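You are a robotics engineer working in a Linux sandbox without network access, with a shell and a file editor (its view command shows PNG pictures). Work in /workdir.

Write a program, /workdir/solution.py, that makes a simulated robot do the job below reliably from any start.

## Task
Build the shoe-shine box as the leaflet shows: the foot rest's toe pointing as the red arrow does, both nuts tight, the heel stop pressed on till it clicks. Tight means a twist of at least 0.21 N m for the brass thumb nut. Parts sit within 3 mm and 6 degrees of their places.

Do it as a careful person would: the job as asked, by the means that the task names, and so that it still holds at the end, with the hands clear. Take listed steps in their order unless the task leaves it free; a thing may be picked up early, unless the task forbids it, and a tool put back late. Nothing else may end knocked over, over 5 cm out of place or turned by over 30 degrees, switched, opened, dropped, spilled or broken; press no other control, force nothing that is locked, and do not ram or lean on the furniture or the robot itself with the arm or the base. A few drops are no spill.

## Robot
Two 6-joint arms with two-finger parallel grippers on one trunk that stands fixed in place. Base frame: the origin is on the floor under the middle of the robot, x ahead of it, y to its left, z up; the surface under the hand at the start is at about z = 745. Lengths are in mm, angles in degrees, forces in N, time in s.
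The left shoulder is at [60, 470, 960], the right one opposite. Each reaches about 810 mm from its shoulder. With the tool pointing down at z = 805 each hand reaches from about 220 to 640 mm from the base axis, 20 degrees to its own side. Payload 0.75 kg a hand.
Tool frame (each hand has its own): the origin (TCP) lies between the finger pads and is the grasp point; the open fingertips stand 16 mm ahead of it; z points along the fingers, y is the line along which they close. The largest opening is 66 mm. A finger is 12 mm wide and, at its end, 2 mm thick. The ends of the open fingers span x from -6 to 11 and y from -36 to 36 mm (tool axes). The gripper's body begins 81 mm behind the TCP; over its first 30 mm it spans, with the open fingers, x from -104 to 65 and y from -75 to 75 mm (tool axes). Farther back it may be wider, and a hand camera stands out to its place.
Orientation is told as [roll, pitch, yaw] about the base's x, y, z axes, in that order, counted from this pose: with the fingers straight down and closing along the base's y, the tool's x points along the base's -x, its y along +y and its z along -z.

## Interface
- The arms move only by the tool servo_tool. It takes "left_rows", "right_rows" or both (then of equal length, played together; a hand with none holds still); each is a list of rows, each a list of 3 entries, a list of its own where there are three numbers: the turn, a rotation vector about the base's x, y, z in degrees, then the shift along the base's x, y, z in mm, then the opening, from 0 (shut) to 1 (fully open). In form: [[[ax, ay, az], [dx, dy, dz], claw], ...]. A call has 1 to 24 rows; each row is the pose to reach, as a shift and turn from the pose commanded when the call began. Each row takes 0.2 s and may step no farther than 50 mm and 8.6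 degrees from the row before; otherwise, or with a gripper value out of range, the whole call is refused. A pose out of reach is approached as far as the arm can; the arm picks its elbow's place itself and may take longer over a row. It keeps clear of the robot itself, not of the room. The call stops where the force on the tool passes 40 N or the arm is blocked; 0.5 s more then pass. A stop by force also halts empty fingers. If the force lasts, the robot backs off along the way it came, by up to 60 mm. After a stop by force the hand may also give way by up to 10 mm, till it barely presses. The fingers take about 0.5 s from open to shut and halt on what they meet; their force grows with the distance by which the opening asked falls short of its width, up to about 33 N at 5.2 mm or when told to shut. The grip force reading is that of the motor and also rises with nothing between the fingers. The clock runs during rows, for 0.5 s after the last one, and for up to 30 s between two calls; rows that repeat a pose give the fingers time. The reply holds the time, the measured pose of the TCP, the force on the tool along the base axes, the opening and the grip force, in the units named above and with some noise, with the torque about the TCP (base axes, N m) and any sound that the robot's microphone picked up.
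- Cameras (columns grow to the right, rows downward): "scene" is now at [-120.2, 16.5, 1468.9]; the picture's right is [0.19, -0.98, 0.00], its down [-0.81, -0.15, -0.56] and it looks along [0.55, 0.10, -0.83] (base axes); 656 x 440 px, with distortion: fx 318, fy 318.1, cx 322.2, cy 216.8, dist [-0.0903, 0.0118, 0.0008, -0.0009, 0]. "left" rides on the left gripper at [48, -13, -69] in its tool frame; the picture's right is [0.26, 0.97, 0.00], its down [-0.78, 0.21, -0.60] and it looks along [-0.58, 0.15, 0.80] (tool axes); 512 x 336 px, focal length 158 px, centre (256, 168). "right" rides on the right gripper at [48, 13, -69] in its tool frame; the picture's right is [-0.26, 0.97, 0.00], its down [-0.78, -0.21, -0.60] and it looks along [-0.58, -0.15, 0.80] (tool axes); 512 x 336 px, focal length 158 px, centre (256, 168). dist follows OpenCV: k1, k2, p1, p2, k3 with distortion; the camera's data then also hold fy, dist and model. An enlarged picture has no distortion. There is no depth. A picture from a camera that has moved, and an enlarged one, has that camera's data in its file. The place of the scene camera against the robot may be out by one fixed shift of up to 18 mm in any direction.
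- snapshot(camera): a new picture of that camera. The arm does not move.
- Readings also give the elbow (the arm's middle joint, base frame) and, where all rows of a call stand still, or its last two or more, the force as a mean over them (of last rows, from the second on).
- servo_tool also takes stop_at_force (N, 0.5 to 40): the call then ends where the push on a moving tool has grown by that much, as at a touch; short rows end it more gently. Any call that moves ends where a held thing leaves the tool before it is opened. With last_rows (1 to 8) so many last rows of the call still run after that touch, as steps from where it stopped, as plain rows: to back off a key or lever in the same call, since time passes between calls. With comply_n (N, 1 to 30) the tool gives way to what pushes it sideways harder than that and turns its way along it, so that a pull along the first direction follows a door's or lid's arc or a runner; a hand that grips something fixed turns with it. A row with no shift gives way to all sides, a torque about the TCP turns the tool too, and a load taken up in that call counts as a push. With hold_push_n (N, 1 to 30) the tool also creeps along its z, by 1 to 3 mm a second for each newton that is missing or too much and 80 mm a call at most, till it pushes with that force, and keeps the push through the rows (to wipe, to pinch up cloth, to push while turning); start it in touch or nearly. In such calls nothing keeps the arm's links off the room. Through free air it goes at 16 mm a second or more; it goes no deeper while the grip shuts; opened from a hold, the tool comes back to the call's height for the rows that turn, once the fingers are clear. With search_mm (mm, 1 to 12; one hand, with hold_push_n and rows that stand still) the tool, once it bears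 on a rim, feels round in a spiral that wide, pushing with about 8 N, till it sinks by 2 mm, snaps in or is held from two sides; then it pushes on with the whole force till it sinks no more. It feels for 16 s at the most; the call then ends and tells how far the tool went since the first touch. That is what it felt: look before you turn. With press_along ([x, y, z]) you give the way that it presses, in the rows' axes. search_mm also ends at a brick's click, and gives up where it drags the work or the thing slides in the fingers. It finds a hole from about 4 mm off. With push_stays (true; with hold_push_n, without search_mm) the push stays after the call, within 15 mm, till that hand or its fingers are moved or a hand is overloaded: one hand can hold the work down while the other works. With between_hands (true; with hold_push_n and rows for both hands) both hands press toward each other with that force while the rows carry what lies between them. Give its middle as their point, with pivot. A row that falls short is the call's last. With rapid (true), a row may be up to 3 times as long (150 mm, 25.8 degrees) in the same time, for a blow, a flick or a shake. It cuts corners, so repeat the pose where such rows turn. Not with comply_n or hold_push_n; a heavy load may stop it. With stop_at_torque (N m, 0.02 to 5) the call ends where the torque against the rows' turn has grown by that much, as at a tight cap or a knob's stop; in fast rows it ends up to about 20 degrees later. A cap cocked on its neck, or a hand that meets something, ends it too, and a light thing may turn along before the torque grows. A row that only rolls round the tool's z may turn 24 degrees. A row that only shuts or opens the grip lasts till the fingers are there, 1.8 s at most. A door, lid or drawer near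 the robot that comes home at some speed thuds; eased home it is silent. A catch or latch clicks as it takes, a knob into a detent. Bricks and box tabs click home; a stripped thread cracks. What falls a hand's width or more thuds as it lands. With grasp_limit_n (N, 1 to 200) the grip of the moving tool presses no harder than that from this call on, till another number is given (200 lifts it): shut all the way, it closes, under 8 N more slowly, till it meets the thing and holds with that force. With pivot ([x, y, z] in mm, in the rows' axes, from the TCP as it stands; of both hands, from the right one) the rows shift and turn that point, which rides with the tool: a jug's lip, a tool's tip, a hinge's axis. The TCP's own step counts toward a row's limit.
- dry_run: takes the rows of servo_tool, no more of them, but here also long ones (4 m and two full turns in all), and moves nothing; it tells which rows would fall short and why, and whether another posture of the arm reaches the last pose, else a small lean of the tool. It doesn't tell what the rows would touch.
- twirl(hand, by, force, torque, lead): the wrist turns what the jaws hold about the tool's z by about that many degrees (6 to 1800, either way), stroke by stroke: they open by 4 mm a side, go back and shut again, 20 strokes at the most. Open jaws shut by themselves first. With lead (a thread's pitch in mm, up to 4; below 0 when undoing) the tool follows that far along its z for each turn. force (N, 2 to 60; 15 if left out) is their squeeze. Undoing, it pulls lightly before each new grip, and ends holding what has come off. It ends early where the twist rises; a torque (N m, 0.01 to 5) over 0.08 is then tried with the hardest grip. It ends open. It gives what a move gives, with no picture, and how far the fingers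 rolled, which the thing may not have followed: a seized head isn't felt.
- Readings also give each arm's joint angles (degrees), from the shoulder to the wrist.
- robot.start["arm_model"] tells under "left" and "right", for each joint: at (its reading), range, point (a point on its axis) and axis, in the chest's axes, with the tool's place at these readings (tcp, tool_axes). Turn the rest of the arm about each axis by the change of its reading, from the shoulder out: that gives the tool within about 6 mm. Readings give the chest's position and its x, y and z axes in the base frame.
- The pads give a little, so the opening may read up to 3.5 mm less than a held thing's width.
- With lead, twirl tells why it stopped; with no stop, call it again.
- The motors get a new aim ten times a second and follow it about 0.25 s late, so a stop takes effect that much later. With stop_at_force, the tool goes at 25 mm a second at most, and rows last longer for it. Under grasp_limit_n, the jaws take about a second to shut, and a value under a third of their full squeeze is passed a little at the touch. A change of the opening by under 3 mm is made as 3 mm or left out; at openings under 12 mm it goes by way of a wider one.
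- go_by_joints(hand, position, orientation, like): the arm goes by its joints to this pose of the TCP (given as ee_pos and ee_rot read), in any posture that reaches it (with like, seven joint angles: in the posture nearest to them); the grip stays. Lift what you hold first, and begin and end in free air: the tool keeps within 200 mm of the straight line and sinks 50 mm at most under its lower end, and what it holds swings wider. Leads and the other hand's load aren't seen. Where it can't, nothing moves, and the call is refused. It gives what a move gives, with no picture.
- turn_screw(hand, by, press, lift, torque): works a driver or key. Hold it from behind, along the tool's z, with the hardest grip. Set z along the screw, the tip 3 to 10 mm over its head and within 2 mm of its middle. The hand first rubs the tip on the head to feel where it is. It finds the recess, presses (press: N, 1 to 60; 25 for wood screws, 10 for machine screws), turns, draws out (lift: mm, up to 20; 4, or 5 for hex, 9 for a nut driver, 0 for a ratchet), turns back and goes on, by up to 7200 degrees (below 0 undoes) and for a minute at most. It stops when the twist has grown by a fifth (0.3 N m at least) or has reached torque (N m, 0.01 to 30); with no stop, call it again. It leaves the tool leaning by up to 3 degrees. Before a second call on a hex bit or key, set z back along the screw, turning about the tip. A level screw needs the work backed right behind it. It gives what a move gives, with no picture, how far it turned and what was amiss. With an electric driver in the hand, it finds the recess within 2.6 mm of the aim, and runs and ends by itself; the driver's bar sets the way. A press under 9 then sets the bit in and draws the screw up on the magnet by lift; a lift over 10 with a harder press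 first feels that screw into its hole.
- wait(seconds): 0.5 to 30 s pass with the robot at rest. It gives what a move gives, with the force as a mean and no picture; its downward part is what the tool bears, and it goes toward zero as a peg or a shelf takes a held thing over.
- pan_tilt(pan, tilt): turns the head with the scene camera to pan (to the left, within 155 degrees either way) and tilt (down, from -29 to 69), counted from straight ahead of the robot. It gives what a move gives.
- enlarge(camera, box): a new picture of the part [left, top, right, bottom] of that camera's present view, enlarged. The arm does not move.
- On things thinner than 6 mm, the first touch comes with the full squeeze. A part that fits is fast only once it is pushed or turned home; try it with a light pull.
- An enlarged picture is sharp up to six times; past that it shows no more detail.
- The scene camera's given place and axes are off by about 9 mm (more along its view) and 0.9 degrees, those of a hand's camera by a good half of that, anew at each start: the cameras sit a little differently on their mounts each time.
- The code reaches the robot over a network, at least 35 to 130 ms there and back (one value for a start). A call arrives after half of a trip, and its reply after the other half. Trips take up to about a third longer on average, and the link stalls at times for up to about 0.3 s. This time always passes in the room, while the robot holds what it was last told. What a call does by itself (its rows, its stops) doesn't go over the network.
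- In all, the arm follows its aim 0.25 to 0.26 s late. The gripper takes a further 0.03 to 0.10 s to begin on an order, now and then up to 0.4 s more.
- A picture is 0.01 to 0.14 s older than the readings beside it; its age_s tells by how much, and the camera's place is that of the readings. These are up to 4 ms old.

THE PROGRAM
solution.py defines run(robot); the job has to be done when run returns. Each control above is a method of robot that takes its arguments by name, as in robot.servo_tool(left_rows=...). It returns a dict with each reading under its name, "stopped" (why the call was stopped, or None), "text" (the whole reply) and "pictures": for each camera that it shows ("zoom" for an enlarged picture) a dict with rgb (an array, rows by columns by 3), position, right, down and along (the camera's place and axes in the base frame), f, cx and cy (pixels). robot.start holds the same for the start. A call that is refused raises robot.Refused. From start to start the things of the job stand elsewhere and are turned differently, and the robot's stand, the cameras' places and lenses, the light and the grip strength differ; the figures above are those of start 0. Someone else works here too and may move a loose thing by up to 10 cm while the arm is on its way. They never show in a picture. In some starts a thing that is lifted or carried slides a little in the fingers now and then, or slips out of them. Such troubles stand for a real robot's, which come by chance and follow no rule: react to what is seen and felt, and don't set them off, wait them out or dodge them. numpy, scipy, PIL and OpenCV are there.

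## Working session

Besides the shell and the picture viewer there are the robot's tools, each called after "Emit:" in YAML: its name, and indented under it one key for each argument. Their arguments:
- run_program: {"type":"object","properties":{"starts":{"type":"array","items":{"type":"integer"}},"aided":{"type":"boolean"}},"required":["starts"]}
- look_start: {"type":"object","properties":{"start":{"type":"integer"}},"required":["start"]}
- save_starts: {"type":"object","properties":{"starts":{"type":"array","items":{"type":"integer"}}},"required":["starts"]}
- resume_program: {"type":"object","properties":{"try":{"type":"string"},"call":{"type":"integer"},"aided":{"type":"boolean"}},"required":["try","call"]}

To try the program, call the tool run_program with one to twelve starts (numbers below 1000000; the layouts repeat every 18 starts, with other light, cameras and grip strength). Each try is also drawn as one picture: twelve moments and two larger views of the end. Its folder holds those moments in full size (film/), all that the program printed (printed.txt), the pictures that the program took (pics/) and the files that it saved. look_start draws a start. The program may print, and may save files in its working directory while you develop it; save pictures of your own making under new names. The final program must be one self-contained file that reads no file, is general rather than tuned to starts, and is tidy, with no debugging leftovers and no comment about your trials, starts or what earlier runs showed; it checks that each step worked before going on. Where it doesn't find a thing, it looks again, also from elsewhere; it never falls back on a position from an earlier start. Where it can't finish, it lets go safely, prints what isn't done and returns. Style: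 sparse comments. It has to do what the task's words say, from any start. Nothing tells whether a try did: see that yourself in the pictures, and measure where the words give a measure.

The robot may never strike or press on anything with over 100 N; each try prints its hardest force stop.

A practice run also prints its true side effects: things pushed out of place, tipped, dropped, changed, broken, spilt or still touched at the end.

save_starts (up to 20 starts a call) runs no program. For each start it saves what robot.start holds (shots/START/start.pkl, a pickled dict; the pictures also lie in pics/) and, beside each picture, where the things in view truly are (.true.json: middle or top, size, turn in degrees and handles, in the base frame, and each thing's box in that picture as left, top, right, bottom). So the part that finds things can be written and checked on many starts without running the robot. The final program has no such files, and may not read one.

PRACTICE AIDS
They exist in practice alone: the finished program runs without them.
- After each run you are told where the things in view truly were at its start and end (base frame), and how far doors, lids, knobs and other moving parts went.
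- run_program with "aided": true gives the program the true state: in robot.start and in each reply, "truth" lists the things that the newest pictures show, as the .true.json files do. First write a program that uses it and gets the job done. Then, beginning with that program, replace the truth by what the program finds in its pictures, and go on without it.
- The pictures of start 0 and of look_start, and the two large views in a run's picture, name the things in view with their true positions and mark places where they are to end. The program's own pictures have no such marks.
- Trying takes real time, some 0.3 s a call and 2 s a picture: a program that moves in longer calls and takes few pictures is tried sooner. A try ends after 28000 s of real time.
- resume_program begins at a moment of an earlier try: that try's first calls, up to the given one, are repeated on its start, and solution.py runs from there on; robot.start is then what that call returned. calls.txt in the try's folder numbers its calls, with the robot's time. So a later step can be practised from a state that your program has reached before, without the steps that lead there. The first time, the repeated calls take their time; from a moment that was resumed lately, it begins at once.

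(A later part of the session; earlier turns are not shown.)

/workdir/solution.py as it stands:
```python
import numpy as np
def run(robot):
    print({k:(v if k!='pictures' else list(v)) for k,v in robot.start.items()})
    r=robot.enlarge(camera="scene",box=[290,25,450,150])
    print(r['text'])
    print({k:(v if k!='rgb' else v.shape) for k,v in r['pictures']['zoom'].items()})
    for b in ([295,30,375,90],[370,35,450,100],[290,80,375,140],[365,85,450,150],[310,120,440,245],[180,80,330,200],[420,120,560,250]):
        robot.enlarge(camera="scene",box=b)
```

View /workdir/v/g0.png

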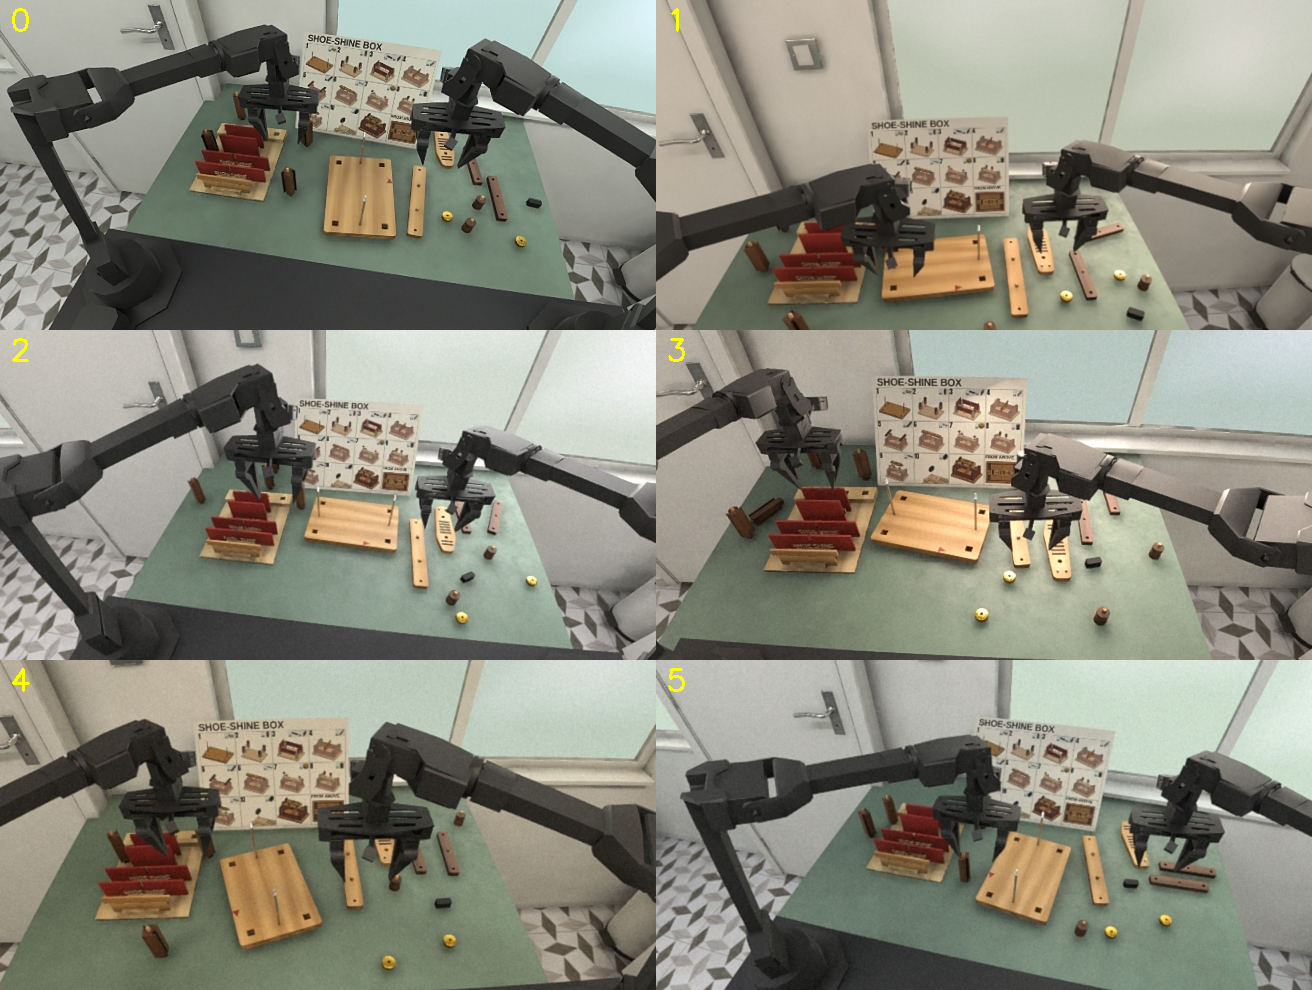

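View /workdir/v/g1.png

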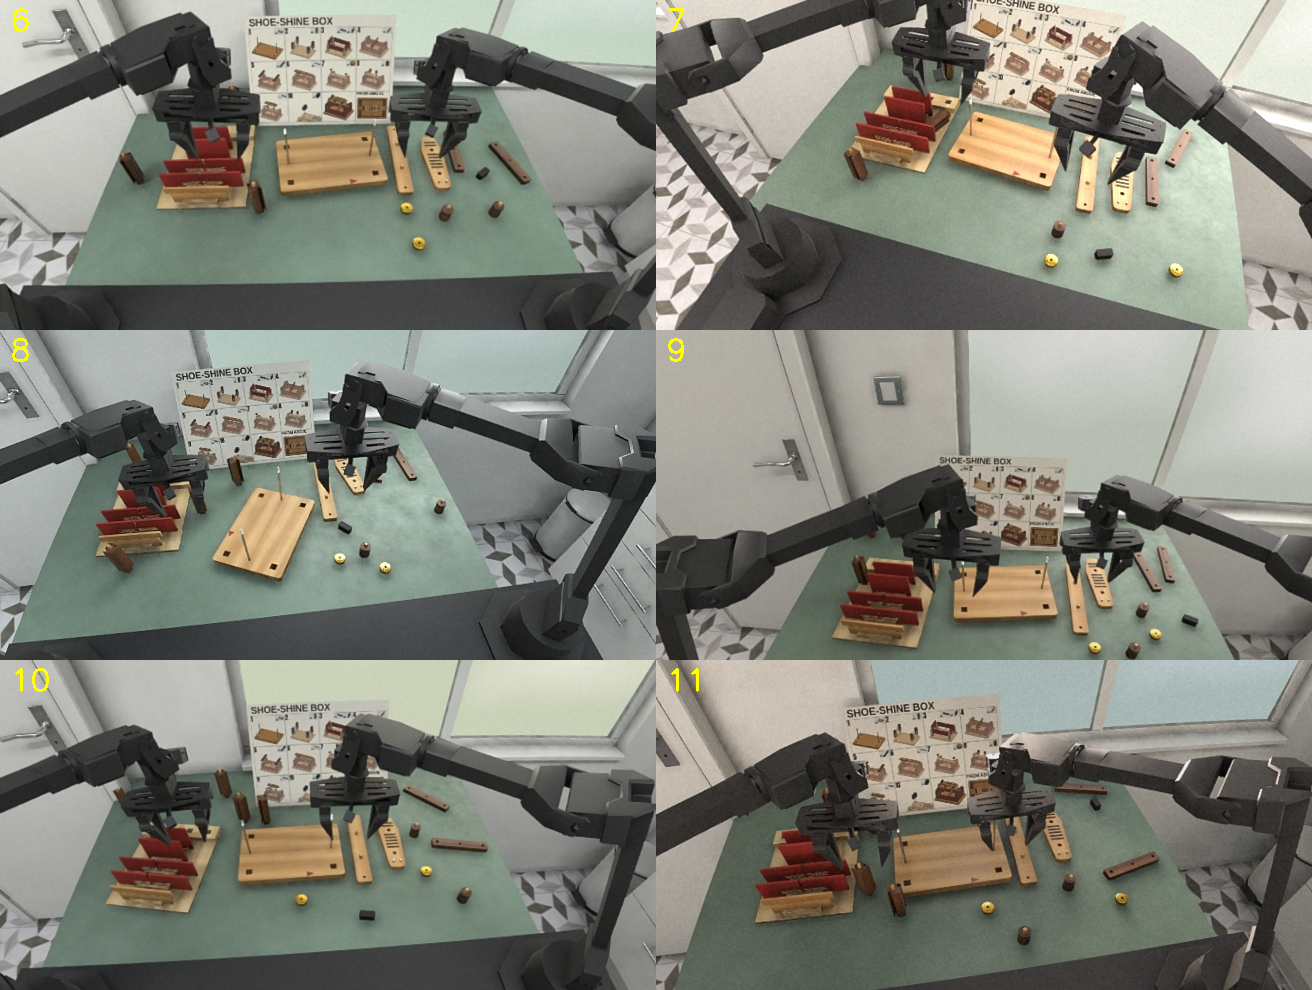

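View /workdir/v/g2.png

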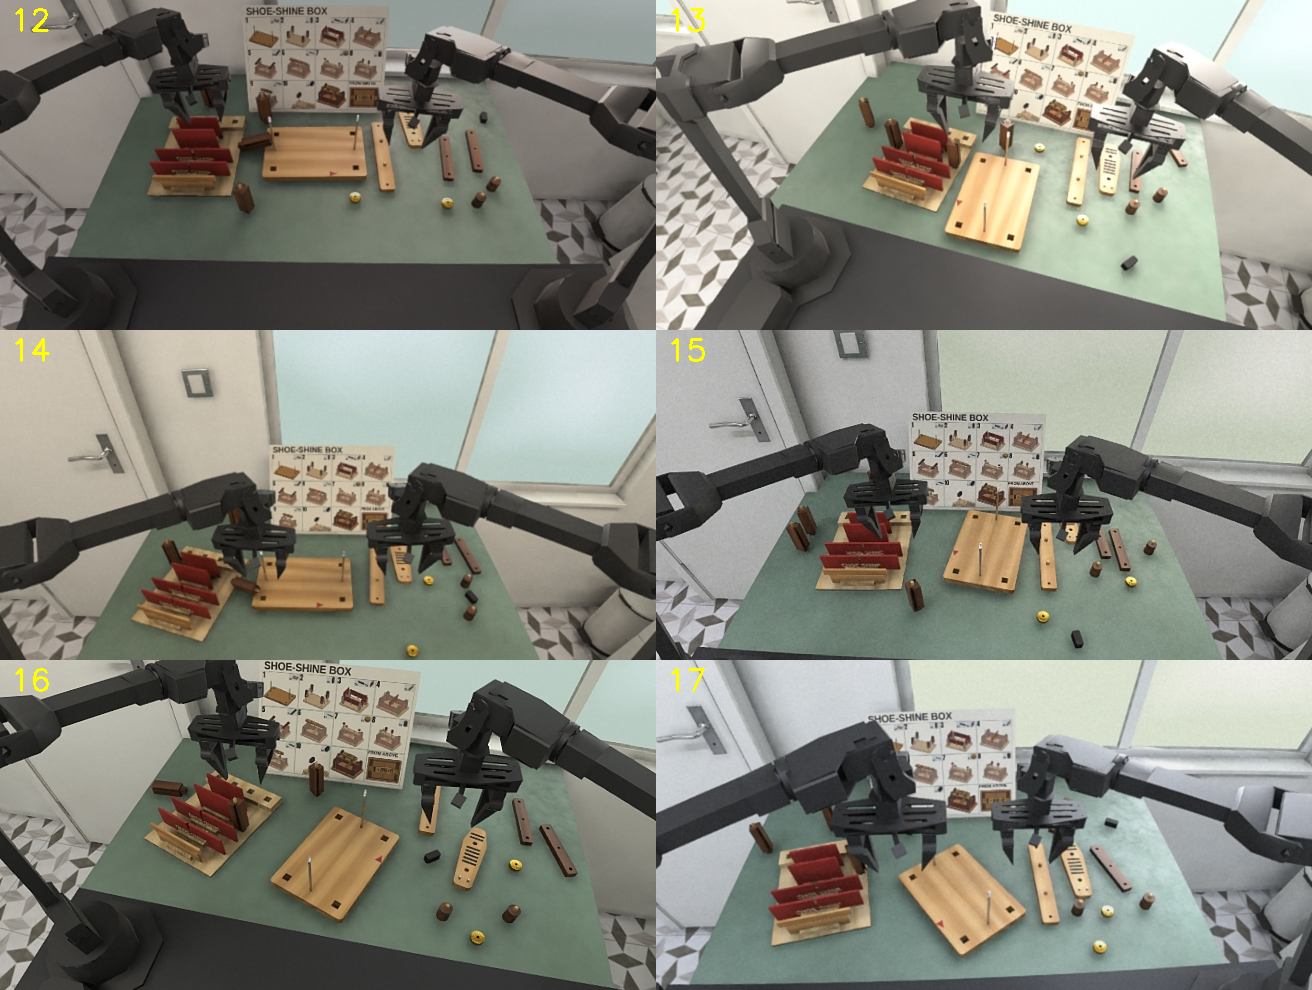

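```bash
cd /workdir; cat > t2.py <<'E'
import pickle,numpy as np
from scipy.spatial.transform import Rotation as Ro
np.set_printoptions(precision=3,suppress=True)
for s in (0,3,9):
  d=pickle.load(open(f'shots/{s}/start.pkl','rb'))
  for h in ('left','right'):
    m=d['arm_model'][h]
    P=np.array(m['point']);A=np.array(m['axis']);q=np.array(m['at']);t=np.array(m['tcp']);T=np.array(m['tool_axes']).T
    for j in range(7):
        if j==2: continue
        R=Ro.from_rotvec(-A[j]/np.linalg.norm(A[j])*np.radians(q[j])).as_matrix()
        P[j+1:]=(P[j+1:]-P[j])@R.T+P[j];A[j+1:]=A[j+1:]@R.T;t=R@(t-P[j])+P[j];T=R@T
    print(s,h,P.tolist() and np.round(P,1).tolist(),np.round(A,3).tolist(),t,np.round(T,3).tolist())
    p=d['pictures'][h]
    R=Ro.from_euler('xyz',d[h+'_ee_rot'],degrees=True).as_matrix()@np.diag([-1,1,-1])
    print(R.T@(p['position']-np.array(d[h+'_ee_pos'])),R.T@p['right'],R.T@p['down'],R.T@p['along'])
print({k:v for k,v in d['pictures']['scene'].items() if k!='rgb'})
E
python3 t2.py
```

```text
0 left [[60.0, 470.0, -48.0], [60.0, 470.0, 0.0], [60.0, 470.0, 0.0], [119.5, 470.0, 300.0], [119.5, 469.9, 500.1], [119.5, 470.0, 600.1], [119.5, 470.0, 704.8]] [[0.0, 0.0, -1.0], [-0.0, 1.0, 0.0], [0.0, 0.0, 0.0], [-0.0, 1.0, 0.0], [0.0, 0.0, -1.0], [0.0, 1.0, 0.0], [0.0, 0.0, -1.0]] [119.483 469.996 799.813] [[1.0, 0.001, -0.001], [-0.001, 1.0, -0.0], [0.001, -0.0, 1.0]]
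[ 47.717 -12.98  -69.147] [0.257 0.966 0.001] [-0.776  0.207 -0.596] [-0.577  0.152  0.803]
0 right [[60.0, -470.0, -48.1], [60.0, -470.0, 0.0], [60.0, -470.0, 0.0], [119.6, -470.0, 300.0], [119.6, -470.0, 500.0], [119.6, -470.0, 600.0], [119.6, -470.0, 704.7]] [[0.0, 0.0, 1.0], [-0.0, 1.0, 0.0], [0.0, 0.0, 0.0], [-0.0, 1.0, -0.0], [0.0, -0.0, 1.0], [-0.0, 1.0, 0.0], [0.0, -0.0, 1.0]] [ 119.431 -470.029  799.71 ] [[1.0, -0.001, -0.001], [0.001, 1.0, -0.0], [0.001, 0.0, 1.0]]
[ 46.211  13.061 -68.7  ] [-0.256  0.967  0.001] [-0.775 -0.204 -0.598] [-0.578 -0.154  0.802]
3 left [[60.0, 470.0, -48.0], [60.0, 470.0, 0.0], [60.0, 470.0, 0.0], [119.6, 470.1, 300.0], [119.6, 470.0, 500.0], [119.5, 470.0, 600.0], [119.6, 470.0, 704.8]] [[0.0, 0.0, -1.0], [-0.0, 1.0, 0.0], [0.0, 0.0, 0.0], [-0.0, 1.0, 0.0], [-0.0, -0.0, -1.0], [0.0, 1.0, -0.0], [-0.0, -0.0, -1.0]] [119.517 470.01  799.727] [[1.0, 0.001, -0.001], [-0.001, 1.0, 0.0], [0.001, -0.0, 1.0]]
[ 47.692 -11.979 -69.182] [0.256 0.967 0.001] [-0.775  0.206 -0.598] [-0.578  0.152  0.802]
3 right [[60.0, -470.0, -48.1], [60.0, -470.0, 0.0], [60.0, -470.0, 0.0], [119.6, -470.0, 300.0], [119.5, -470.1, 500.0], [119.5, -470.0, 600.0], [119.5, -470.1, 704.7]] [[0.0, 0.0, 1.0], [0.0, 1.0, 0.0], [0.0, 0.0, 0.0], [0.0, 1.0, 0.0], [-0.0, -0.0, 1.0], [0.0, 1.0, 0.0], [-0.0, -0.0, 1.0]] [ 119.5   -470.126  799.766] [[1.0, -0.001, -0.001], [0.001, 1.0, -0.0], [0.001, 0.0, 1.0]]
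[ 48.392  11.852 -68.648] [-0.256  0.967  0.001] [-0.775 -0.205 -0.598] [-0.578 -0.154  0.802]
9 left [[60.0, 470.0, -48.0], [60.0, 470.0, 0.0], [60.0, 470.0, 0.0], [119.5, 470.0, 300.0], [119.5, 470.0, 500.0], [119.5, 470.0, 600.0], [119.5, 470.0, 704.8]] [[0.0, 0.0, -1.0], [-0.0, 1.0, 0.0], [0.0, 0.0, 0.0], [-0.0, 1.0, -0.0], [-0.0, 0.0, -1.0], [-0.0, 1.0, 0.0], [0.0, -0.0, -1.0]] [119.451 470.067 799.786] [[1.0, 0.001, -0.001], [-0.001, 1.0, 0.0], [0.001, -0.0, 1.0]]
[ 47.499 -12.933 -69.386] [ 0.256  0.967 -0.002] [-0.775  0.205 -0.598] [-0.578  0.155  0.801]
9 right [[60.0, -470.0, -48.1], [60.0, -470.0, 0.0], [60.0, -470.0, 0.0], [119.6, -470.0, 300.0], [119.6, -470.0, 500.0], [119.6, -470.0, 600.0], [119.6, -470.0, 704.7]] [[0.0, 0.0, 1.0], [0.0, 1.0, 0.0], [0.0, 0.0, 0.0], [0.0, 1.0, 0.0], [0.0, -0.0, 1.0], [-0.0, 1.0, -0.0], [-0.0, -0.0, 1.0]] [ 119.602 -470.056  799.747] [[1.0, -0.001, -0.001], [0.001, 1.0, -0.0], [0.001, 0.0, 1.0]]
[ 48.712  13.288 -68.936] [-0.257  0.966 -0.003] [-0.775 -0.208 -0.597] [-0.577 -0.151  0.802]
{'position': array([-100.5,    7.8, 1493.2]), 'right': array([ 0.073, -0.997,  0.   ]), 'down': array([-0.664, -0.049, -0.746]), 'along': array([ 0.744,  0.054, -0.666]), 'f': 336.5, 'cx': 322.2, 'cy': 216.8, 'fy': 336.5, 'dist': array([-0.09 ,  0.012,  0.001, -0.001,  0.   ]), 'model': 'radial', 'age_s': 0.042}
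```

```bash
cd /workdir; mkdir -p x; cat > x/core0.py <<'E'
import time, pickle
import numpy as np, cv2
from scipy.spatial.transform import Rotation as Ro
np.set_printoptions(precision=2,suppress=True,linewidth=170)
D=np.pi/180
SH={'left':np.array([60.,470,960]),'right':np.array([60.,-470,960])}
SG={'left':np.array([-1,1,1,-1,1,-1.]),'right':np.ones(6)}
DOWN=np.diag([-1.,1,-1])
def rz(a): c,s=np.cos(a),np.sin(a); return np.array([[c,-s,0],[s,c,0],[0,0,1]])
def ry(a): c,s=np.cos(a),np.sin(a); return np.array([[c,0,s],[0,1,0],[-s,0,c]])
def rx(a): c,s=np.cos(a),np.sin(a); return np.array([[1,0,0],[0,c,-s],[0,s,c]])
def T(R=np.eye(3),p=(0,0,0)):
    M=np.eye(4);M[:3,:3]=R;M[:3,3]=p;return M
inv=np.linalg.inv
def rv(R): return Ro.from_matrix(R).as_rotvec()
def er(v): return Ro.from_rotvec(v).as_matrix()
def fk(h,q):
    R=rz(q[0])@ry(q[1]);e=SH[h]+R@[59.5,0,300];R=R@ry(q[2]);w=e+R[:,2]*300
    R=R@rz(q[3])@ry(q[4])@rz(q[5]);return T(R,w+R[:,2]*199.75)
def ik(h,M,flip=False):
    w=M[:3,3]-M[:3,2]*199.75-SH[h];q0=np.arctan2(w[1],w[0]);r=np.hypot(w[0],w[1]);L=np.hypot(59.5,300);b=np.arctan2(59.5,300)
    d=np.hypot(r,w[2]);c=(d*d-L*L-300**2)/(2*L*300)
    if abs(c)>1: return None
    e=np.arccos(c);q1=np.arctan2(r,w[2])-np.arctan2(300*np.sin(e),L+300*c)-b;q2=e+b
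    R=(rz(q0)@ry(q1+q2)).T@M[:3,:3];s=-1 if flip else 1
    return np.array([q0,q1,q2,np.arctan2(s*R[1,2],s*R[0,2]),s*np.arccos(np.clip(R[2,2],-1,1)),np.arctan2(s*R[2,1],-s*R[2,0])])
def pose(p,yaw=0,tilt=0,spin=0): return T(rz(yaw*D)@ry(-tilt*D)@DOWN@rz(spin*D),p)
class Bot:
    def __init__(s,robot):
        s.r=robot;s.last=robot.start;s.cmd={h:s.tcp(h) for h in SH};s.grip={h:1. for h in SH};s.log=[]
    def tcp(s,h): return T(Ro.from_euler('xyz',s.last[h+'_ee_rot'],degrees=True).as_matrix()@DOWN,s.last[h+'_ee_pos'])
    def q(s,h): return np.delete(s.last[h+'_joint angles'],2)*D*SG[h]
    def rows(s,h,Ms,grip=None,**kw):
        if grip is not None: s.grip[h]=grip
        for i in range(0,len(Ms),24):
            c=s.cmd[h];ch=Ms[i:i+24]
            rows=[[(rv(M[:3,:3]@c[:3,:3].T)/D).tolist(),(M[:3,3]-c[:3,3]).tolist(),s.grip[h]] for M in ch]
            s.last=s.r.servo_tool(**{h+'_rows':rows},**kw);s.cmd[h]=ch[-1]
            if s.last['stopped']: print('STOP',s.last['stopped']);s.cmd[h]=s.tcp(h);break
        return s.last
    def line(s,h,M,step=40,hold=1,**kw):
        c=s.cmd[h];v=rv(M[:3,:3]@c[:3,:3].T);d=M[:3,3]-c[:3,3]
        n=int(max(1,np.ceil(np.linalg.norm(d)/step),np.ceil(np.linalg.norm(v)/D/7)))
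        return s.rows(h,[T(er(v*k/n)@c[:3,:3],c[:3,3]+d*k/n) for k in range(1,n+1)]+[M]*hold,**kw)
    def joint(s,h,M,**kw):
        a=ik(h,s.cmd[h]);b=ik(h,M)
        n=int(np.ceil(max(np.abs(b-a).max()/D/4,1)))
        while True:
            Ms=[s.cmd[h]]+[fk(h,a+(b-a)*k/n) for k in range(1,n+1)]
            if all(np.linalg.norm(A[:3,3]-B[:3,3])<45 and np.linalg.norm(rv(A[:3,:3]@B[:3,:3].T))<8*D for A,B in zip(Ms,Ms[1:])): break
            n+=1
        return s.rows(h,Ms[1:]+[M],**kw)
    def err(s,h):
        a=s.tcp(h);c=s.cmd[h];return np.r_[a[:3,3]-c[:3,3],rv(a[:3,:3]@c[:3,:3].T)/D]
    def show(s,h,tag=''):
        print(tag,'t',s.last['time'],'pos',s.tcp(h)[:3,3],'err',s.err(h),'dq',(s.q(h)-ik(h,s.cmd[h]))/D,'F',s.last[h+'_wrist_force'],'w',s.last[h+'_grip_width'])
    def snap(s,cam,box=None,tag=''):
        r=s.r.snapshot(camera=cam) if box is None else s.r.enlarge(camera=cam,box=[int(x) for x in box])
        p=list(r['pictures'].values())[0]
        s.log.append(dict(cam=cam,box=box,tag=tag,pic={k:v for k,v in p.items() if k!='rgb'},read={k:v for k,v in s.last.items() if k not in('pictures','text')},cmd=dict(s.cmd),keys=list(r)))
        return p
    def save(s): pickle.dump(s.log,open('log.pkl','wb'))
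    def park(s):
        for h,g in(('left',1),('right',-1)):
            M=s.cmd[h].copy();M[2,3]=1060;s.line(h,M)
            s.joint(h,pose([200,g*700,1060],yaw=g*59))
E
cat x/core0.py > solution.py; cat >> solution.py <<'E'
def run(robot):
    t0=time.time();print('wall',t0)
    b=Bot(robot)
    b.park();print(b.last['text'],list(b.last.get('pictures',{})));b.show('left');b.show('right');print(time.time()-t0)
    r=robot.pan_tilt(pan=0,tilt=48);print(list(r['pictures']),time.time()-t0)
    b.snap('scene');print(time.time()-t0)
    for box in ([110,130,330,280],[220,130,440,280],[330,130,550,280],[110,220,330,370],[330,220,550,370]):
        b.snap('scene',box);print(time.time()-t0)
    for i in range(3):
        b.snap('left',[200,100,350,200]);print(time.time()-t0)
    print(b.log[-1]['keys'])
    t=time.process_time();a=np.random.rand(500,500)
    for i in range(50): a=np.sin(a)
    print('cpu',time.process_time()-t)
    import os;print(os.cpu_count(),os.getcwd())
    b.save();print('wall',time.time())
E
python3 -c "
import time,numpy as np
t=time.process_time();a=np.random.rand(500,500)
for i in range(50): a=np.sin(a)
print('cpu',time.process_time()-t)"
```

```text
cpu 0.15935791600000002
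```

Emit:
run_program:
  starts: [0,1,7,12]

```text
start 0: the program ran to its end; ended at 18 s after 16 calls; force stops 0; side effects: none; picture: runs/003_start0/film.png
truly, at the start (base frame, mm): shine box floor middle [450.0, 6.0, 817.0], turned 5.0 degrees; grooved corner post middle [634.0, 198.0, 800.0], turned -123.0 degrees; grooved corner post middle [731.0, 453.0, 800.0], turned -158.0 degrees; grooved corner post middle [424.0, 205.0, 800.0], turned -22.0 degrees; grooved corner post middle [529.0, 477.0, 806.0], turned 8.0 degrees; notched side wall middle [451.0, 390.0, 778.0], turned -90.0 degrees; tall end wall middle [545.0, 390.0, 792.0], turned -90.0 degrees; notched side wall middle [498.0, 390.0, 778.0], turned -90.0 degrees; tall end wall middle [592.0, 390.0, 792.0], turned -90.0 degrees; eared divider middle [404.0, 390.0, 778.0], turned -90.0 degrees; cross rail middle [637.0, -339.0, 752.0], turned 96.0 degrees; turned pillar middle [390.0, -298.0, 767.0], turned -83.0 degrees; cross rail middle [513.0, -398.0, 752.0], turned -87.0 degrees; turned pillar middle [475.0, -336.0, 767.0], turned 180.0 degrees; long bridge bar middle [463.0, -159.0, 757.0], turned -3.0 degrees; sole-shaped foot rest middle [708.0, -248.0, 756.0], turned -175.0 degrees
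truly, at the end (base frame, mm): shine box floor middle [450.0, 6.0, 817.0], turned 5.0 degrees; grooved corner post middle [634.0, 198.0, 800.0], turned -123.0 degrees; grooved corner post middle [731.0, 453.0, 800.0], turned -158.0 degrees; grooved corner post middle [424.0, 205.0, 800.0], turned -22.0 degrees; grooved corner post middle [529.0, 477.0, 806.0], turned 8.0 degrees; notched side wall middle [451.0, 390.0, 778.0], turned -90.0 degrees; tall end wall middle [545.0, 390.0, 792.0], turned -90.0 degrees; notched side wall middle [498.0, 390.0, 778.0], turned -90.0 degrees; tall end wall middle [592.0, 390.0, 792.0], turned -90.0 degrees; eared divider middle [404.0, 390.0, 778.0], turned -90.0 degrees; cross rail middle [637.0, -339.0, 752.0], turned 96.0 degrees; turned pillar middle [390.0, -298.0, 767.0], turned -83.0 degrees; cross rail middle [513.0, -398.0, 752.0], turned -87.0 degrees; turned pillar middle [475.0, -336.0, 767.0], turned 180.0 degrees; long bridge bar middle [463.0, -159.0, 757.0], turned -3.0 degrees; sole-shaped foot rest middle [708.0, -248.0, 756.0], turned -175.0 degrees
wall 1798147751.257051
time: 15.7
left_ee_pos: [202.3, 697.3, 1063.6]
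left_ee_rot: [-0.9, 0.1, 59.2]
left_wrist_force: [1.4, 1.7, 0.6]
left_wrist_torque: [0.0, 0.05, 0.07]
left_grip_width: 65.9
left_grip_force: 0.0
left_joint angles: [-58.6, -17.2, 0.0, 107.3, 0.9, 90.0, 0.5]
left_elbow: [44.1, 443.1, 1263.9]
right_ee_pos: [200.8, -700.3, 1063.7]
right_ee_rot: [1.0, 0.5, -59.0]
right_wrist_force: [2.0, -3.2, 1.7]
right_wrist_torque: [0.0, 0.02, 0.0]
right_grip_width: 65.9
right_grip_force: 0.1
right_joint angles: [-59.3, -16.5, 0.0, 106.8, 1.0, 90.3, -0.3]
right_elbow: [45.9, -446.2, 1265.1]
right joints allow a turn about the tool's z of: [170.0, -170.0]
chest position: [-0.2, -0.0, 960.0]
chest axes: [[1.0, 0.0, 0.0], [0.0, 1.0, 0.0], [0.0, 0.0, 1.0]]
head pan, tilt: [10.7, 56.0] []
 t 15.7 pos [ 202.3  697.3 1063.6] err [ 2.3  -2.7   3.6  -0.55 -0.72  0.2 ] dq [-0.07 -0.22 -0.55 -0.9   0.87 -0.17] F [1.4, 1.7, 0.6] w 65.9
 t 15.7 pos [ 200.8 -700.3 1063.7] err [ 0.8  -0.3   3.7   0.94 -0.6  -0.  ] dq [-0.63  0.48 -1.05  1.    1.17 -0.63] F [2.0, -3.2, 1.7] w 65.9
17.783644199371338
[] 18.837066411972046
20.435981035232544
21.80275535583496
23.089665174484253
24.3587384223938
25.380587577819824
26.55908226966858
27.349820137023926
27.942664861679077
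28.614370822906494
['stopped', 'text', '3.36 times; it has an f, cx and cy of its own', 'pictures']
cpu 0.14128590200000002
2 /workdir/runs/003_start0
wall 1798147780.0139127

start 1: the program ran to its end; ended at 18 s after 16 calls; force stops 0; side effects: none; picture: runs/003_start1/film.png
truly, at the start (base frame, mm): shine box floor middle [529.0, 89.0, 817.0], turned -85.0 degrees; grooved corner post middle [699.0, 567.0, 800.0], turned 2.0 degrees; grooved corner post middle [540.0, 567.0, 800.0], turned -179.0 degrees; grooved corner post middle [322.0, 382.0, 800.0], turned 62.0 degrees; grooved corner post middle [612.0, 253.0, 774.0], turned -43.0 degrees; notched side wall middle [492.0, 400.0, 778.0], turned -90.0 degrees; tall end wall middle [586.0, 400.0, 792.0], turned -90.0 degrees; notched side wall middle [539.0, 400.0, 778.0], turned -90.0 degrees; tall end wall middle [633.0, 400.0, 792.0], turned -90.0 degrees; eared divider middle [445.0, 400.0, 778.0], turned -90.0 degrees; cross rail middle [488.0, -294.0, 752.0], turned -87.0 degrees; turned pillar middle [326.0, -37.0, 767.0], turned -42.0 degrees; cross rail middle [638.0, -385.0, 752.0], turned -163.0 degrees; turned pillar middle [440.0, -445.0, 767.0], turned 153.0 degrees; long bridge bar middle [495.0, -114.0, 757.0], turned -1.0 degrees; sole-shaped foot rest middle [592.0, -198.0, 756.0], turned 1.0 degrees
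truly, at the end (base frame, mm): shine box floor middle [529.0, 89.0, 817.0], turned -85.0 degrees; grooved corner post middle [699.0, 567.0, 800.0], turned 2.0 degrees; grooved corner post middle [540.0, 567.0, 800.0], turned -179.0 degrees; grooved corner post middle [322.0, 382.0, 800.0], turned 62.0 degrees; grooved corner post middle [612.0, 253.0, 774.0], turned -43.0 degrees; notched side wall middle [492.0, 400.0, 778.0], turned -90.0 degrees; tall end wall middle [586.0, 400.0, 792.0], turned -90.0 degrees; notched side wall middle [539.0, 400.0, 778.0], turned -90.0 degrees; tall end wall middle [633.0, 400.0, 792.0], turned -90.0 degrees; eared divider middle [445.0, 400.0, 778.0], turned -90.0 degrees; cross rail middle [488.0, -294.0, 752.0], turned -87.0 degrees; turned pillar middle [326.0, -37.0, 767.0], turned -42.0 degrees; cross rail middle [638.0, -385.0, 752.0], turned -163.0 degrees; turned pillar middle [440.0, -445.0, 767.0], turned 153.0 degrees; long bridge bar middle [495.0, -114.0, 757.0], turned -1.0 degrees; sole-shaped foot rest middle [592.0, -198.0, 756.0], turned 1.0 degrees
wall 1798147758.4436753
time: 16.0
left_ee_pos: [202.4, 698.4, 1064.1]
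left_ee_rot: [-0.9, 0.3, 58.9]
left_wrist_force: [0.5, 2.1, 0.7]
left_wrist_torque: [0.01, 0.01, 0.01]
left_grip_width: 66.0
left_grip_force: 0.0
left_joint angles: [-58.7, -16.9, 0.0, 107.0, 0.9, 90.2, 0.1]
left_elbow: [43.9, 444.1, 1263.9]
right_ee_pos: [202.7, -699.9, 1063.1]
right_ee_rot: [0.8, 0.2, -58.8]
right_wrist_force: [2.2, -2.2, 0.3]
right_wrist_torque: [-0.04, 0.01, 0.01]
right_grip_width: 66.0
right_grip_force: 0.0
right_joint angles: [-58.8, -16.6, 0.0, 106.9, 0.8, 90.0, 0.0]
right_elbow: [45.0, -446.0, 1265.1]
right joints allow a turn about the tool's z of: [170.0, -170.0]
chest position: [-0.0, -0.0, 959.9]
chest axes: [[1.0, 0.0, 0.0], [0.0, 1.0, 0.0], [0.0, 0.0, 1.0]]
head pan, tilt: [-2.1, 41.6] []
 t 16.0 pos [ 202.4  698.4 1064.1] err [ 2.4  -1.6   4.1  -0.72 -0.62 -0.1 ] dq [ 0.03  0.08 -0.85 -0.9   1.07  0.23] F [0.5, 2.1, 0.7] w 66.0
 t 16.0 pos [ 202.7 -699.9 1063.1] err [ 2.7   0.1   3.1   0.58 -0.58  0.2 ] dq [-0.13  0.38 -0.95  0.8   0.87 -0.33] F [2.2, -2.2, 0.3] w 66.0
18.285011529922485
[] 19.478041410446167
20.844414472579956
22.07784628868103
23.254719972610474
24.186703205108643
25.257461547851562
26.19160747528076
26.877020359039307
27.40138030052185
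28.033809661865234
['stopped', 'text', '3.36 times; it has an f, cx and cy of its own', 'pictures']
cpu 0.14073966100000002
2 /workdir/runs/003_start1
wall 1798147786.6198194

start 7: the program ran to its end; ended at 19 s after 16 calls; force stops 0; side effects: none; picture: runs/003_start7/film.png
truly, at the start (base frame, mm): shine box floor middle [568.0, 144.0, 817.0], turned -95.0 degrees; grooved corner post middle [362.0, 484.0, 800.0], turned -104.0 degrees; grooved corner post middle [825.0, 409.0, 800.0], turned 12.0 degrees; grooved corner post middle [774.0, 507.0, 800.0], turned -13.0 degrees; grooved corner post middle [594.0, 366.0, 765.0], turned -106.0 degrees; notched side wall middle [492.0, 450.0, 778.0], turned -90.0 degrees; tall end wall middle [586.0, 450.0, 792.0], turned -90.0 degrees; notched side wall middle [539.0, 450.0, 778.0], turned -90.0 degrees; tall end wall middle [633.0, 450.0, 792.0], turned -90.0 degrees; eared divider middle [445.0, 450.0, 778.0], turned -90.0 degrees; cross rail middle [577.0, -239.0, 752.0], turned -87.0 degrees; turned pillar middle [348.0, -28.0, 767.0], turned 127.0 degrees; cross rail middle [727.0, -315.0, 752.0], turned -109.0 degrees; turned pillar middle [706.0, -153.0, 767.0], turned -156.0 degrees; long bridge bar middle [553.0, -74.0, 757.0], turned 2.0 degrees; sole-shaped foot rest middle [550.0, -162.0, 756.0], turned 4.0 degrees
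truly, at the end (base frame, mm): shine box floor middle [568.0, 144.0, 817.0], turned -95.0 degrees; grooved corner post middle [362.0, 484.0, 800.0], turned -104.0 degrees; grooved corner post middle [825.0, 409.0, 800.0], turned 12.0 degrees; grooved corner post middle [774.0, 507.0, 800.0], turned -13.0 degrees; grooved corner post middle [594.0, 366.0, 765.0], turned -106.0 degrees; notched side wall middle [492.0, 450.0, 778.0], turned -90.0 degrees; tall end wall middle [586.0, 450.0, 792.0], turned -90.0 degrees; notched side wall middle [539.0, 450.0, 778.0], turned -90.0 degrees; tall end wall middle [633.0, 450.0, 792.0], turned -90.0 degrees; eared divider middle [445.0, 450.0, 778.0], turned -90.0 degrees; cross rail middle [577.0, -239.0, 752.0], turned -87.0 degrees; turned pillar middle [348.0, -28.0, 767.0], turned 127.0 degrees; cross rail middle [727.0, -315.0, 752.0], turned -109.0 degrees; turned pillar middle [706.0, -153.0, 767.0], turned -156.0 degrees; long bridge bar middle [553.0, -74.0, 757.0], turned 2.0 degrees; sole-shaped foot rest middle [550.0, -162.0, 756.0], turned 4.0 degrees
wall 1798147745.93663
time: 16.0
left_ee_pos: [202.3, 700.8, 1062.5]
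left_ee_rot: [-0.7, 0.0, 59.0]
left_wrist_force: [1.1, 2.3, 1.0]
left_wrist_torque: [-0.02, 0.02, 0.06]
left_grip_width: 65.9
left_grip_force: 0.1
left_joint angles: [-58.8, -16.7, 0.0, 107.0, 0.7, 89.7, 0.2]
left_elbow: [45.0, 445.1, 1264.0]
right_ee_pos: [201.7, -701.3, 1066.4]
right_ee_rot: [1.3, 0.3, -58.8]
right_wrist_force: [1.4, -2.5, 2.4]
right_wrist_torque: [0.01, 0.06, -0.06]
right_grip_width: 65.9
right_grip_force: 0.1
right_joint angles: [-59.4, -16.4, 0.0, 106.1, 1.3, 90.7, -0.7]
right_elbow: [46.0, -446.0, 1265.1]
right joints allow a turn about the tool's z of: [170.0, -170.0]
chest position: [0.1, 0.0, 960.0]
chest axes: [[1.0, 0.0, 0.0], [0.0, 1.0, 0.0], [0.0, 0.0, 1.0]]
head pan, tilt: [16.5, 56.7] []
 t 16.0 pos [ 202.3  700.8 1062.5] err [ 2.3   0.8   2.5  -0.36 -0.6  -0.  ] dq [ 0.13  0.28 -0.85 -0.7   0.57  0.13] F [1.1, 2.3, 1.0] w 65.9
 t 16.0 pos [ 201.7 -701.3 1066.4] err [ 1.7  -1.3   6.4   0.93 -0.96  0.2 ] dq [-0.73  0.58 -1.75  1.3   1.57 -1.03] F [1.4, -2.5, 2.4] w 65.9
19.16982412338257
[] 20.322051763534546
21.813918352127075
23.138898611068726
24.41752028465271
25.71375584602356
26.96837830543518
28.099287509918213
29.039076328277588
29.71738076210022
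30.43320083618164
['stopped', 'text', '3.36 times; it has an f, cx and cy of its own', 'pictures']
cpu 0.1424229509999999
2 /workdir/runs/003_start7
wall 1798147776.5139344

start 12: the program ran to its end; ended at 17 s after 15 calls; force stops 0; side effects: none; picture: runs/003_start12/film.png
truly, at the start (base frame, mm): shine box floor middle [551.0, 32.0, 817.0], turned -88.0 degrees; grooved corner post middle [575.0, 199.0, 773.0], turned 3.0 degrees; grooved corner post middle [763.0, 374.0, 800.0], turned -102.0 degrees; grooved corner post middle [685.0, 184.0, 800.0], turned 140.0 degrees; grooved corner post middle [358.0, 197.0, 800.0], turned 155.0 degrees; notched side wall middle [469.0, 364.0, 778.0], turned -90.0 degrees; tall end wall middle [563.0, 364.0, 792.0], turned -90.0 degrees; notched side wall middle [516.0, 364.0, 778.0], turned -90.0 degrees; tall end wall middle [610.0, 364.0, 792.0], turned -90.0 degrees; eared divider middle [422.0, 364.0, 778.0], turned -90.0 degrees; cross rail middle [544.0, -345.0, 752.0], turned -96.0 degrees; turned pillar middle [443.0, -453.0, 767.0], turned 16.0 degrees; cross rail middle [577.0, -435.0, 752.0], turned -95.0 degrees; turned pillar middle [389.0, -399.0, 767.0], turned -6.0 degrees; long bridge bar middle [550.0, -161.0, 757.0], turned 2.0 degrees; sole-shaped foot rest middle [681.0, -259.0, 756.0], turned 3.0 degrees
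truly, at the end (base frame, mm): shine box floor middle [551.0, 32.0, 817.0], turned -88.0 degrees; grooved corner post middle [575.0, 199.0, 773.0], turned 3.0 degrees; grooved corner post middle [763.0, 374.0, 800.0], turned -102.0 degrees; grooved corner post middle [685.0, 184.0, 800.0], turned 140.0 degrees; grooved corner post middle [358.0, 197.0, 800.0], turned 155.0 degrees; notched side wall middle [469.0, 364.0, 778.0], turned -90.0 degrees; tall end wall middle [563.0, 364.0, 792.0], turned -90.0 degrees; notched side wall middle [516.0, 364.0, 778.0], turned -90.0 degrees; tall end wall middle [610.0, 364.0, 792.0], turned -90.0 degrees; eared divider middle [422.0, 364.0, 778.0], turned -90.0 degrees; cross rail middle [544.0, -345.0, 752.0], turned -96.0 degrees; turned pillar middle [443.0, -453.0, 767.0], turned 16.0 degrees; cross rail middle [577.0, -435.0, 752.0], turned -95.0 degrees; turned pillar middle [389.0, -399.0, 767.0], turned -6.0 degrees; long bridge bar middle [550.0, -161.0, 757.0], turned 2.0 degrees; sole-shaped foot rest middle [681.0, -259.0, 756.0], turned 3.0 degrees
wall 1798147758.478116
time: 14.3
left_ee_pos: [202.3, 698.5, 1062.9]
left_ee_rot: [-0.6, -0.1, 58.8]
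left_wrist_force: [0.9, 0.9, 0.8]
left_wrist_torque: [0.01, 0.04, 0.02]
left_grip_width: 66.0
left_grip_force: 0.1
left_joint angles: [-58.6, -17.1, 0.0, 107.4, 0.6, 89.6, 0.2]
left_elbow: [44.0, 442.9, 1263.9]
right_ee_pos: [202.3, -700.0, 1065.1]
right_ee_rot: [0.9, 0.1, -59.0]
right_wrist_force: [2.1, -2.0, 1.6]
right_wrist_torque: [0.0, -0.04, -0.05]
right_grip_width: 66.0
right_grip_force: 0.1
right_joint angles: [-58.9, -16.7, 0.0, 106.6, 0.9, 90.2, 0.1]
right_elbow: [45.0, -445.1, 1264.2]
right joints allow a turn about the tool's z of: [170.0, -170.0]
chest position: [0.1, 0.1, 959.9]
chest axes: [[1.0, 0.0, 0.0], [0.0, 1.0, 0.0], [0.0, 0.0, 1.0]]
head pan, tilt: [1.2, 57.8] []
 t 14.3 pos [ 202.3  698.5 1062.9] err [ 2.3  -1.5   2.9  -0.22 -0.57 -0.2 ] dq [-0.07 -0.12 -0.45 -0.6   0.47  0.13] F [0.9, 0.9, 0.8] w 66.0
 t 14.3 pos [ 202.3 -700.  1065.1] err [ 2.3   0.    5.1   0.55 -0.72 -0.  ] dq [-0.23  0.28 -1.25  0.9   1.07 -0.23] F [2.1, -2.0, 1.6] w 66.0
16.26192593574524
[] 17.532047271728516
19.32545495033264
20.661298274993896
21.866513967514038
22.93534255027771
23.92102837562561
25.008136749267578
25.611600160598755
26.1875638961792
26.822438955307007
['stopped', 'text', '3.36 times; it has an f, cx and cy of its own', 'pictures']
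cpu 0.14434046
2 /workdir/runs/003_start12
wall 1798147785.4545066
```

```bash
cd /workdir; ls runs; tail -n 40 runs/*_start0/printed.txt | tail -n 36 | cut -c1-250; grep wall runs/*/printed.txt; ls runs/003*
```

```text
002_start0
003_start0
003_start1
003_start12
003_start7
left_ee_rot: [-0.9, 0.1, 59.2]
left_wrist_force: [1.4, 1.7, 0.6]
left_wrist_torque: [0.0, 0.05, 0.07]
left_grip_width: 65.9
left_grip_force: 0.0
left_joint angles: [-58.6, -17.2, 0.0, 107.3, 0.9, 90.0, 0.5]
left_elbow: [44.1, 443.1, 1263.9]
right_ee_pos: [200.8, -700.3, 1063.7]
right_ee_rot: [1.0, 0.5, -59.0]
right_wrist_force: [2.0, -3.2, 1.7]
right_wrist_torque: [0.0, 0.02, 0.0]
right_grip_width: 65.9
right_grip_force: 0.1
right_joint angles: [-59.3, -16.5, 0.0, 106.8, 1.0, 90.3, -0.3]
right_elbow: [45.9, -446.2, 1265.1]
right joints allow a turn about the tool's z of: [170.0, -170.0]
chest position: [-0.2, -0.0, 960.0]
chest axes: [[1.0, 0.0, 0.0], [0.0, 1.0, 0.0], [0.0, 0.0, 1.0]]
head pan, tilt: [10.7, 56.0] []
 t 15.7 pos [ 202.3  697.3 1063.6] err [ 2.3  -2.7   3.6  -0.55 -0.72  0.2 ] dq [-0.07 -0.22 -0.55 -0.9   0.87 -0.17] F [1.4, 1.7, 0.6] w 65.9
 t 15.7 pos [ 200.8 -700.3 1063.7] err [ 0.8  -0.3   3.7   0.94 -0.6  -0.  ] dq [-0.63  0.48 -1.05  1.    1.17 -0.63] F [2.0, -3.2, 1.7] w 65.9
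17.783644199371338
[] 18.837066411972046
20.435981035232544
21.80275535583496
23.089665174484253
24.3587384223938
25.380587577819824
26.55908226966858
27.349820137023926
27.942664861679077
28.614370822906494
['stopped', 'text', '3.36 times; it has an f, cx and cy of its own', 'pictures']
cpu 0.14128590200000002
2 /workdir/runs/003_start0
wall 1798147780.0139127
runs/002_start0/printed.txt:{'stopped': None, 'text': 'time: 0.0\nleft_ee_pos: [371.5, 190.6, 1017.5]\nleft_ee_rot: [0.8, 0.9, -0.3]\nleft_wrist_force: [0.0, 0.9, 0.1]\nleft_wrist_torque: [-0.05, -0.01, 0.04]\nleft_grip_width: 65.9\nleft_grip_force: 0.0\nleft_joint angles: [41.9, 12.7, 0.0, 81.6, 0.0, 87.0, 41.6]\nleft_elbow: [152.0, 386.9, 1240.0]\nright_ee_pos: [325.9, -136.6, 1049.5]\nright_ee_rot: [-1.0, 0.8, 0.2]\nright_wrist_force: [-0.2, 0.1, -0.3]\nright_wrist_torque: [-0.03, -0.02, 0.01]\nright_grip_width: 65.9\nright_grip_force: 0.1\nright_joint angles: [51.4, 14.2, 0.0, 73.3, 0.0, 93.8, 51.2]\nright_elbow: [142.0, -367.1, 1236.1]\nchest position: [-0.2, -0.0, 960.0]\nchest axes: [[1.0, 0.0, 0.0], [0.0, 1.0, 0.0], [0.0, 0.0, 1.0]]\nhead pan, tilt: [10.7, 56.0]', 'time': 0.0, 'left_ee_pos': [371.5, 190.6, 1017.5], 'left_ee_rot': [0.8, 0.9, -0.3], 'left_wrist_force': [0.0, 0.9, 0.1], 'left_wrist_torque': [-0.05, -0.01, 0.04], 'left_grip_width': 65.9, 'left_grip_force': 0.0, 'left_joint angles': [41.9, 12.7, 0.0, 81.6, 0.0, 87.0, 41.6], 'left_elbow': [152.0, 386.9, 1240.0], 'right_ee_pos': [325.9, -136.6, 1049.5], 'right_ee_rot': [-1.0, 0.8, 0.2], 'right_wrist_force': [-0.2, 0.1, -0.3], 'right_wrist_torque': [-0.03, -0.02, 0.01], 'right_grip_width': 65.9, 'right_grip_force': 0.1, 'right_joint angles': [51.4, 14.2, 0.0, 73.3, 0.0, 93.8, 51.2], 'right_elbow': [142.0, -367.1, 1236.1], 'chest position': [-0.2,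 -0.0, 960.0], 'chest axes': [[1.0, 0.0, 0.0], [0.0, 1.0, 0.0], [0.0, 0.0, 1.0]], 'head pan, tilt': [10.7, 56.0], 'truth': [{'name': 'shine box floor', 'centre': [450.0, 6.0, 817.0], 'size': [280.0, 190.0, 143.0], 'yaw': 5.0, 'tilt': 0, 'foot_top_z': [745.0, 888.0]}, {'name': 'grooved corner post', 'centre': [634.0, 198.0, 800.0], 'size': [28.0, 28.0, 110.0], 'yaw': -123.0, 'tilt': 0, 'foot_top_z': [745.0, 855.0]}, {'name': 'grooved corner post', 'centre': [731.0, 453.0, 800.0], 'size': [28.0, 28.0, 110.0], 'yaw': -158.0, 'tilt': 0, 'foot_top_z': [745.0, 855.0]}, {'name': 'grooved corner post', 'centre': [424.0, 205.0, 800.0], 'size': [28.0, 28.0, 110.0], 'yaw': -22.0, 'tilt': 0, 'foot_top_z': [745.0, 855.0]}, {'name': 'grooved corner post', 'centre': [529.0, 477.0, 806.0], 'size': [28.0, 28.0, 110.0], 'yaw': 8.0, 'tilt': 0, 'foot_top_z': [751.0, 861.0]}, {'name': 'notched side wall', 'centre': [451.0, 390.0, 778.0], 'size': [209.0, 6.0, 55.0], 'yaw': -90.0, 'tilt': 0, 'foot_top_z': [751.0, 806.0]}, {'name': 'tall end wall', 'centre': [545.0, 390.0, 792.0], 'size': [117.0, 6.0, 83.0], 'yaw': -90.0, 'tilt': 0, 'foot_top_z': [751.0, 834.0]}, {'name': 'notched side wall', 'centre': [498.0, 390.0, 778.0], 'size': [209.0, 6.0, 55.0], 'yaw': -90.0, 'tilt': 0, 'foot_top_z': [751.0, 806.0]}, {'name': 'tall end wall', 'centre': [592.0, 390.0, 792.0], 'size': [117.0, 6.0, 83.0], 'yaw': -90.0, 'tilt': 0, 'foot_top_z': [751.0, 834.0]}, {'name': 'eared divider', 'centre': [404.0, 390.0, 778.0], 'size': [163.0, 6.0, 55.0], 'yaw': -90.0, 'tilt': 0, 'foot_top_z': [751.0, 806.0]}, {'name': 'cross rail', 'centre': [637.0, -339.0, 752.0], 'size': [28.0, 160.0, 14.0], 'yaw': 96.0, 'tilt': 0, 'foot_top_z': [745.0, 759.0]}, {'name': 'turned pillar', 'centre': [390.0, -298.0, 767.0], 'size': [28.0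, 28.0, 45.0], 'yaw': -83.0, 'tilt': 0, 'foot_top_z': [745.0, 790.0]}, {'name': 'cross rail', 'centre': [513.0, -398.0, 752.0], 'size': [28.0, 160.0, 14.0], 'yaw': -87.0, 'tilt': 0, 'foot_top_z': [745.0, 759.0]}, {'name': 'turned pillar', 'centre': [475.0, -336.0, 767.0], 'size': [28.0, 28.0, 45.0], 'yaw': 180.0, 'tilt': 0, 'foot_top_z': [745.0, 790.0]}, {'name': 'long bridge bar', 'centre': [463.0, -159.0, 757.0], 'size': [256.0, 40.0, 25.0], 'yaw': -3.0, 'tilt': 0, 'foot_top_z': [745.0, 770.0]}, {'name': 'sole-shaped foot rest', 'centre': [708.0, -248.0, 756.0], 'size': [195.0, 59.0, 22.0], 'yaw': -175.0, 'tilt': 0, 'foot_top_z': [745.0, 767.0]}], 'pictures': ['scene', 'right', 'left'], 'arm_model': {'left': {'at': [41.87, 12.65, 0.0, 81.65, 0.03, 86.99, 41.57], 'range': [[-175.0, 175.0], [-104.0, 70.0], [0.0, 0.0], [2.0, 178.0], [-175.0, 175.0], [-105.0, 126.0], [-175.0, 175.0]], 'point': [[60.0, 470.0, -48.0], [60.0, 470.0, 0.0], [60.0, 470.0, 0.0], [152.2, 387.4, 279.7], [300.7, 254.2, 264.7], [375.0, 187.7, 257.2], [373.2, 189.2, 152.5]], 'axis': [[0.0, 0.0, -1.0], [0.6674, 0.7447, 0.0], [0.0, 0.0, 0.0], [0.6674, 0.7447, 0.0], [-0.7426, 0.6656, 0.0749], [0.6674, 0.7447, -0.0006], [0.0171, -0.0145, 0.9997]], 'slides': [False, False, False, False, False, False, False], 'tcp': [371.6, 190.6, 57.5], 'tool_axes': [[-0.9999, 0.0044, 0.0163], [0.0046, 0.9999, 0.0145], [-0.0163, 0.0145, -0.9998]]}, 'right': {'at': [51.44, 14.22, 0.0, 73.27, 0.01, 93.8, 51.21], 'range': [[-175.0, 175.0], [-104.0, 70.0], [0.0, 0.0], [2.0, 178.0], [-175.0, 175.0], [-105.0, 126.0], [-175.0, 175.0]], 'point': [[60.0, -470.0, -48.1], [60.0, -470.0, 0.0], [60.0, -470.0, 0.0], [141.9, -367.2, 276.2], [266.5, -211.0, 284.9], [328.7, -132.9, 289.3], [327.2, -134.7, 184.6]], 'axis': [[0.0, 0.0, 1.0],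 [-0.782, 0.6233, 0.0], [0.0, 0.0, 0.0], [-0.782, 0.6233, 0.0], [0.6227, 0.7812, 0.0437], [-0.782, 0.6233, 0.0003], [-0.0143, -0.0175, -0.9997]], 'slides': [False, False, False, False, False, False, False], 'tcp': [326.0, -136.4, 89.6], 'tool_axes': [[-0.9999, -0.0031, 0.0135], [-0.0033, 0.9998, -0.0175], [-0.0135, -0.0175, -0.9998]]}}}
runs/003_start0/printed.txt:wall 1798147751.257051
runs/003_start0/printed.txt:wall 1798147780.0139127
runs/003_start1/printed.txt:wall 1798147758.4436753
runs/003_start1/printed.txt:wall 1798147786.6198194
runs/003_start12/printed.txt:wall 1798147758.478116
runs/003_start12/printed.txt:wall 1798147785.4545066
runs/003_start7/printed.txt:wall 1798147745.93663
runs/003_start7/printed.txt:wall 1798147776.5139344
runs/003_start0:
calls.txt
film
film.png
log.pkl
pics
printed.txt
solution.py

runs/003_start1:
calls.txt
film
film.png
log.pkl
pics
printed.txt
solution.py

runs/003_start12:
calls.txt
film
film.png
log.pkl
pics
printed.txt
solution.py

runs/003_start7:
calls.txt
film
film.png
log.pkl
pics
printed.txt
solution.py
```

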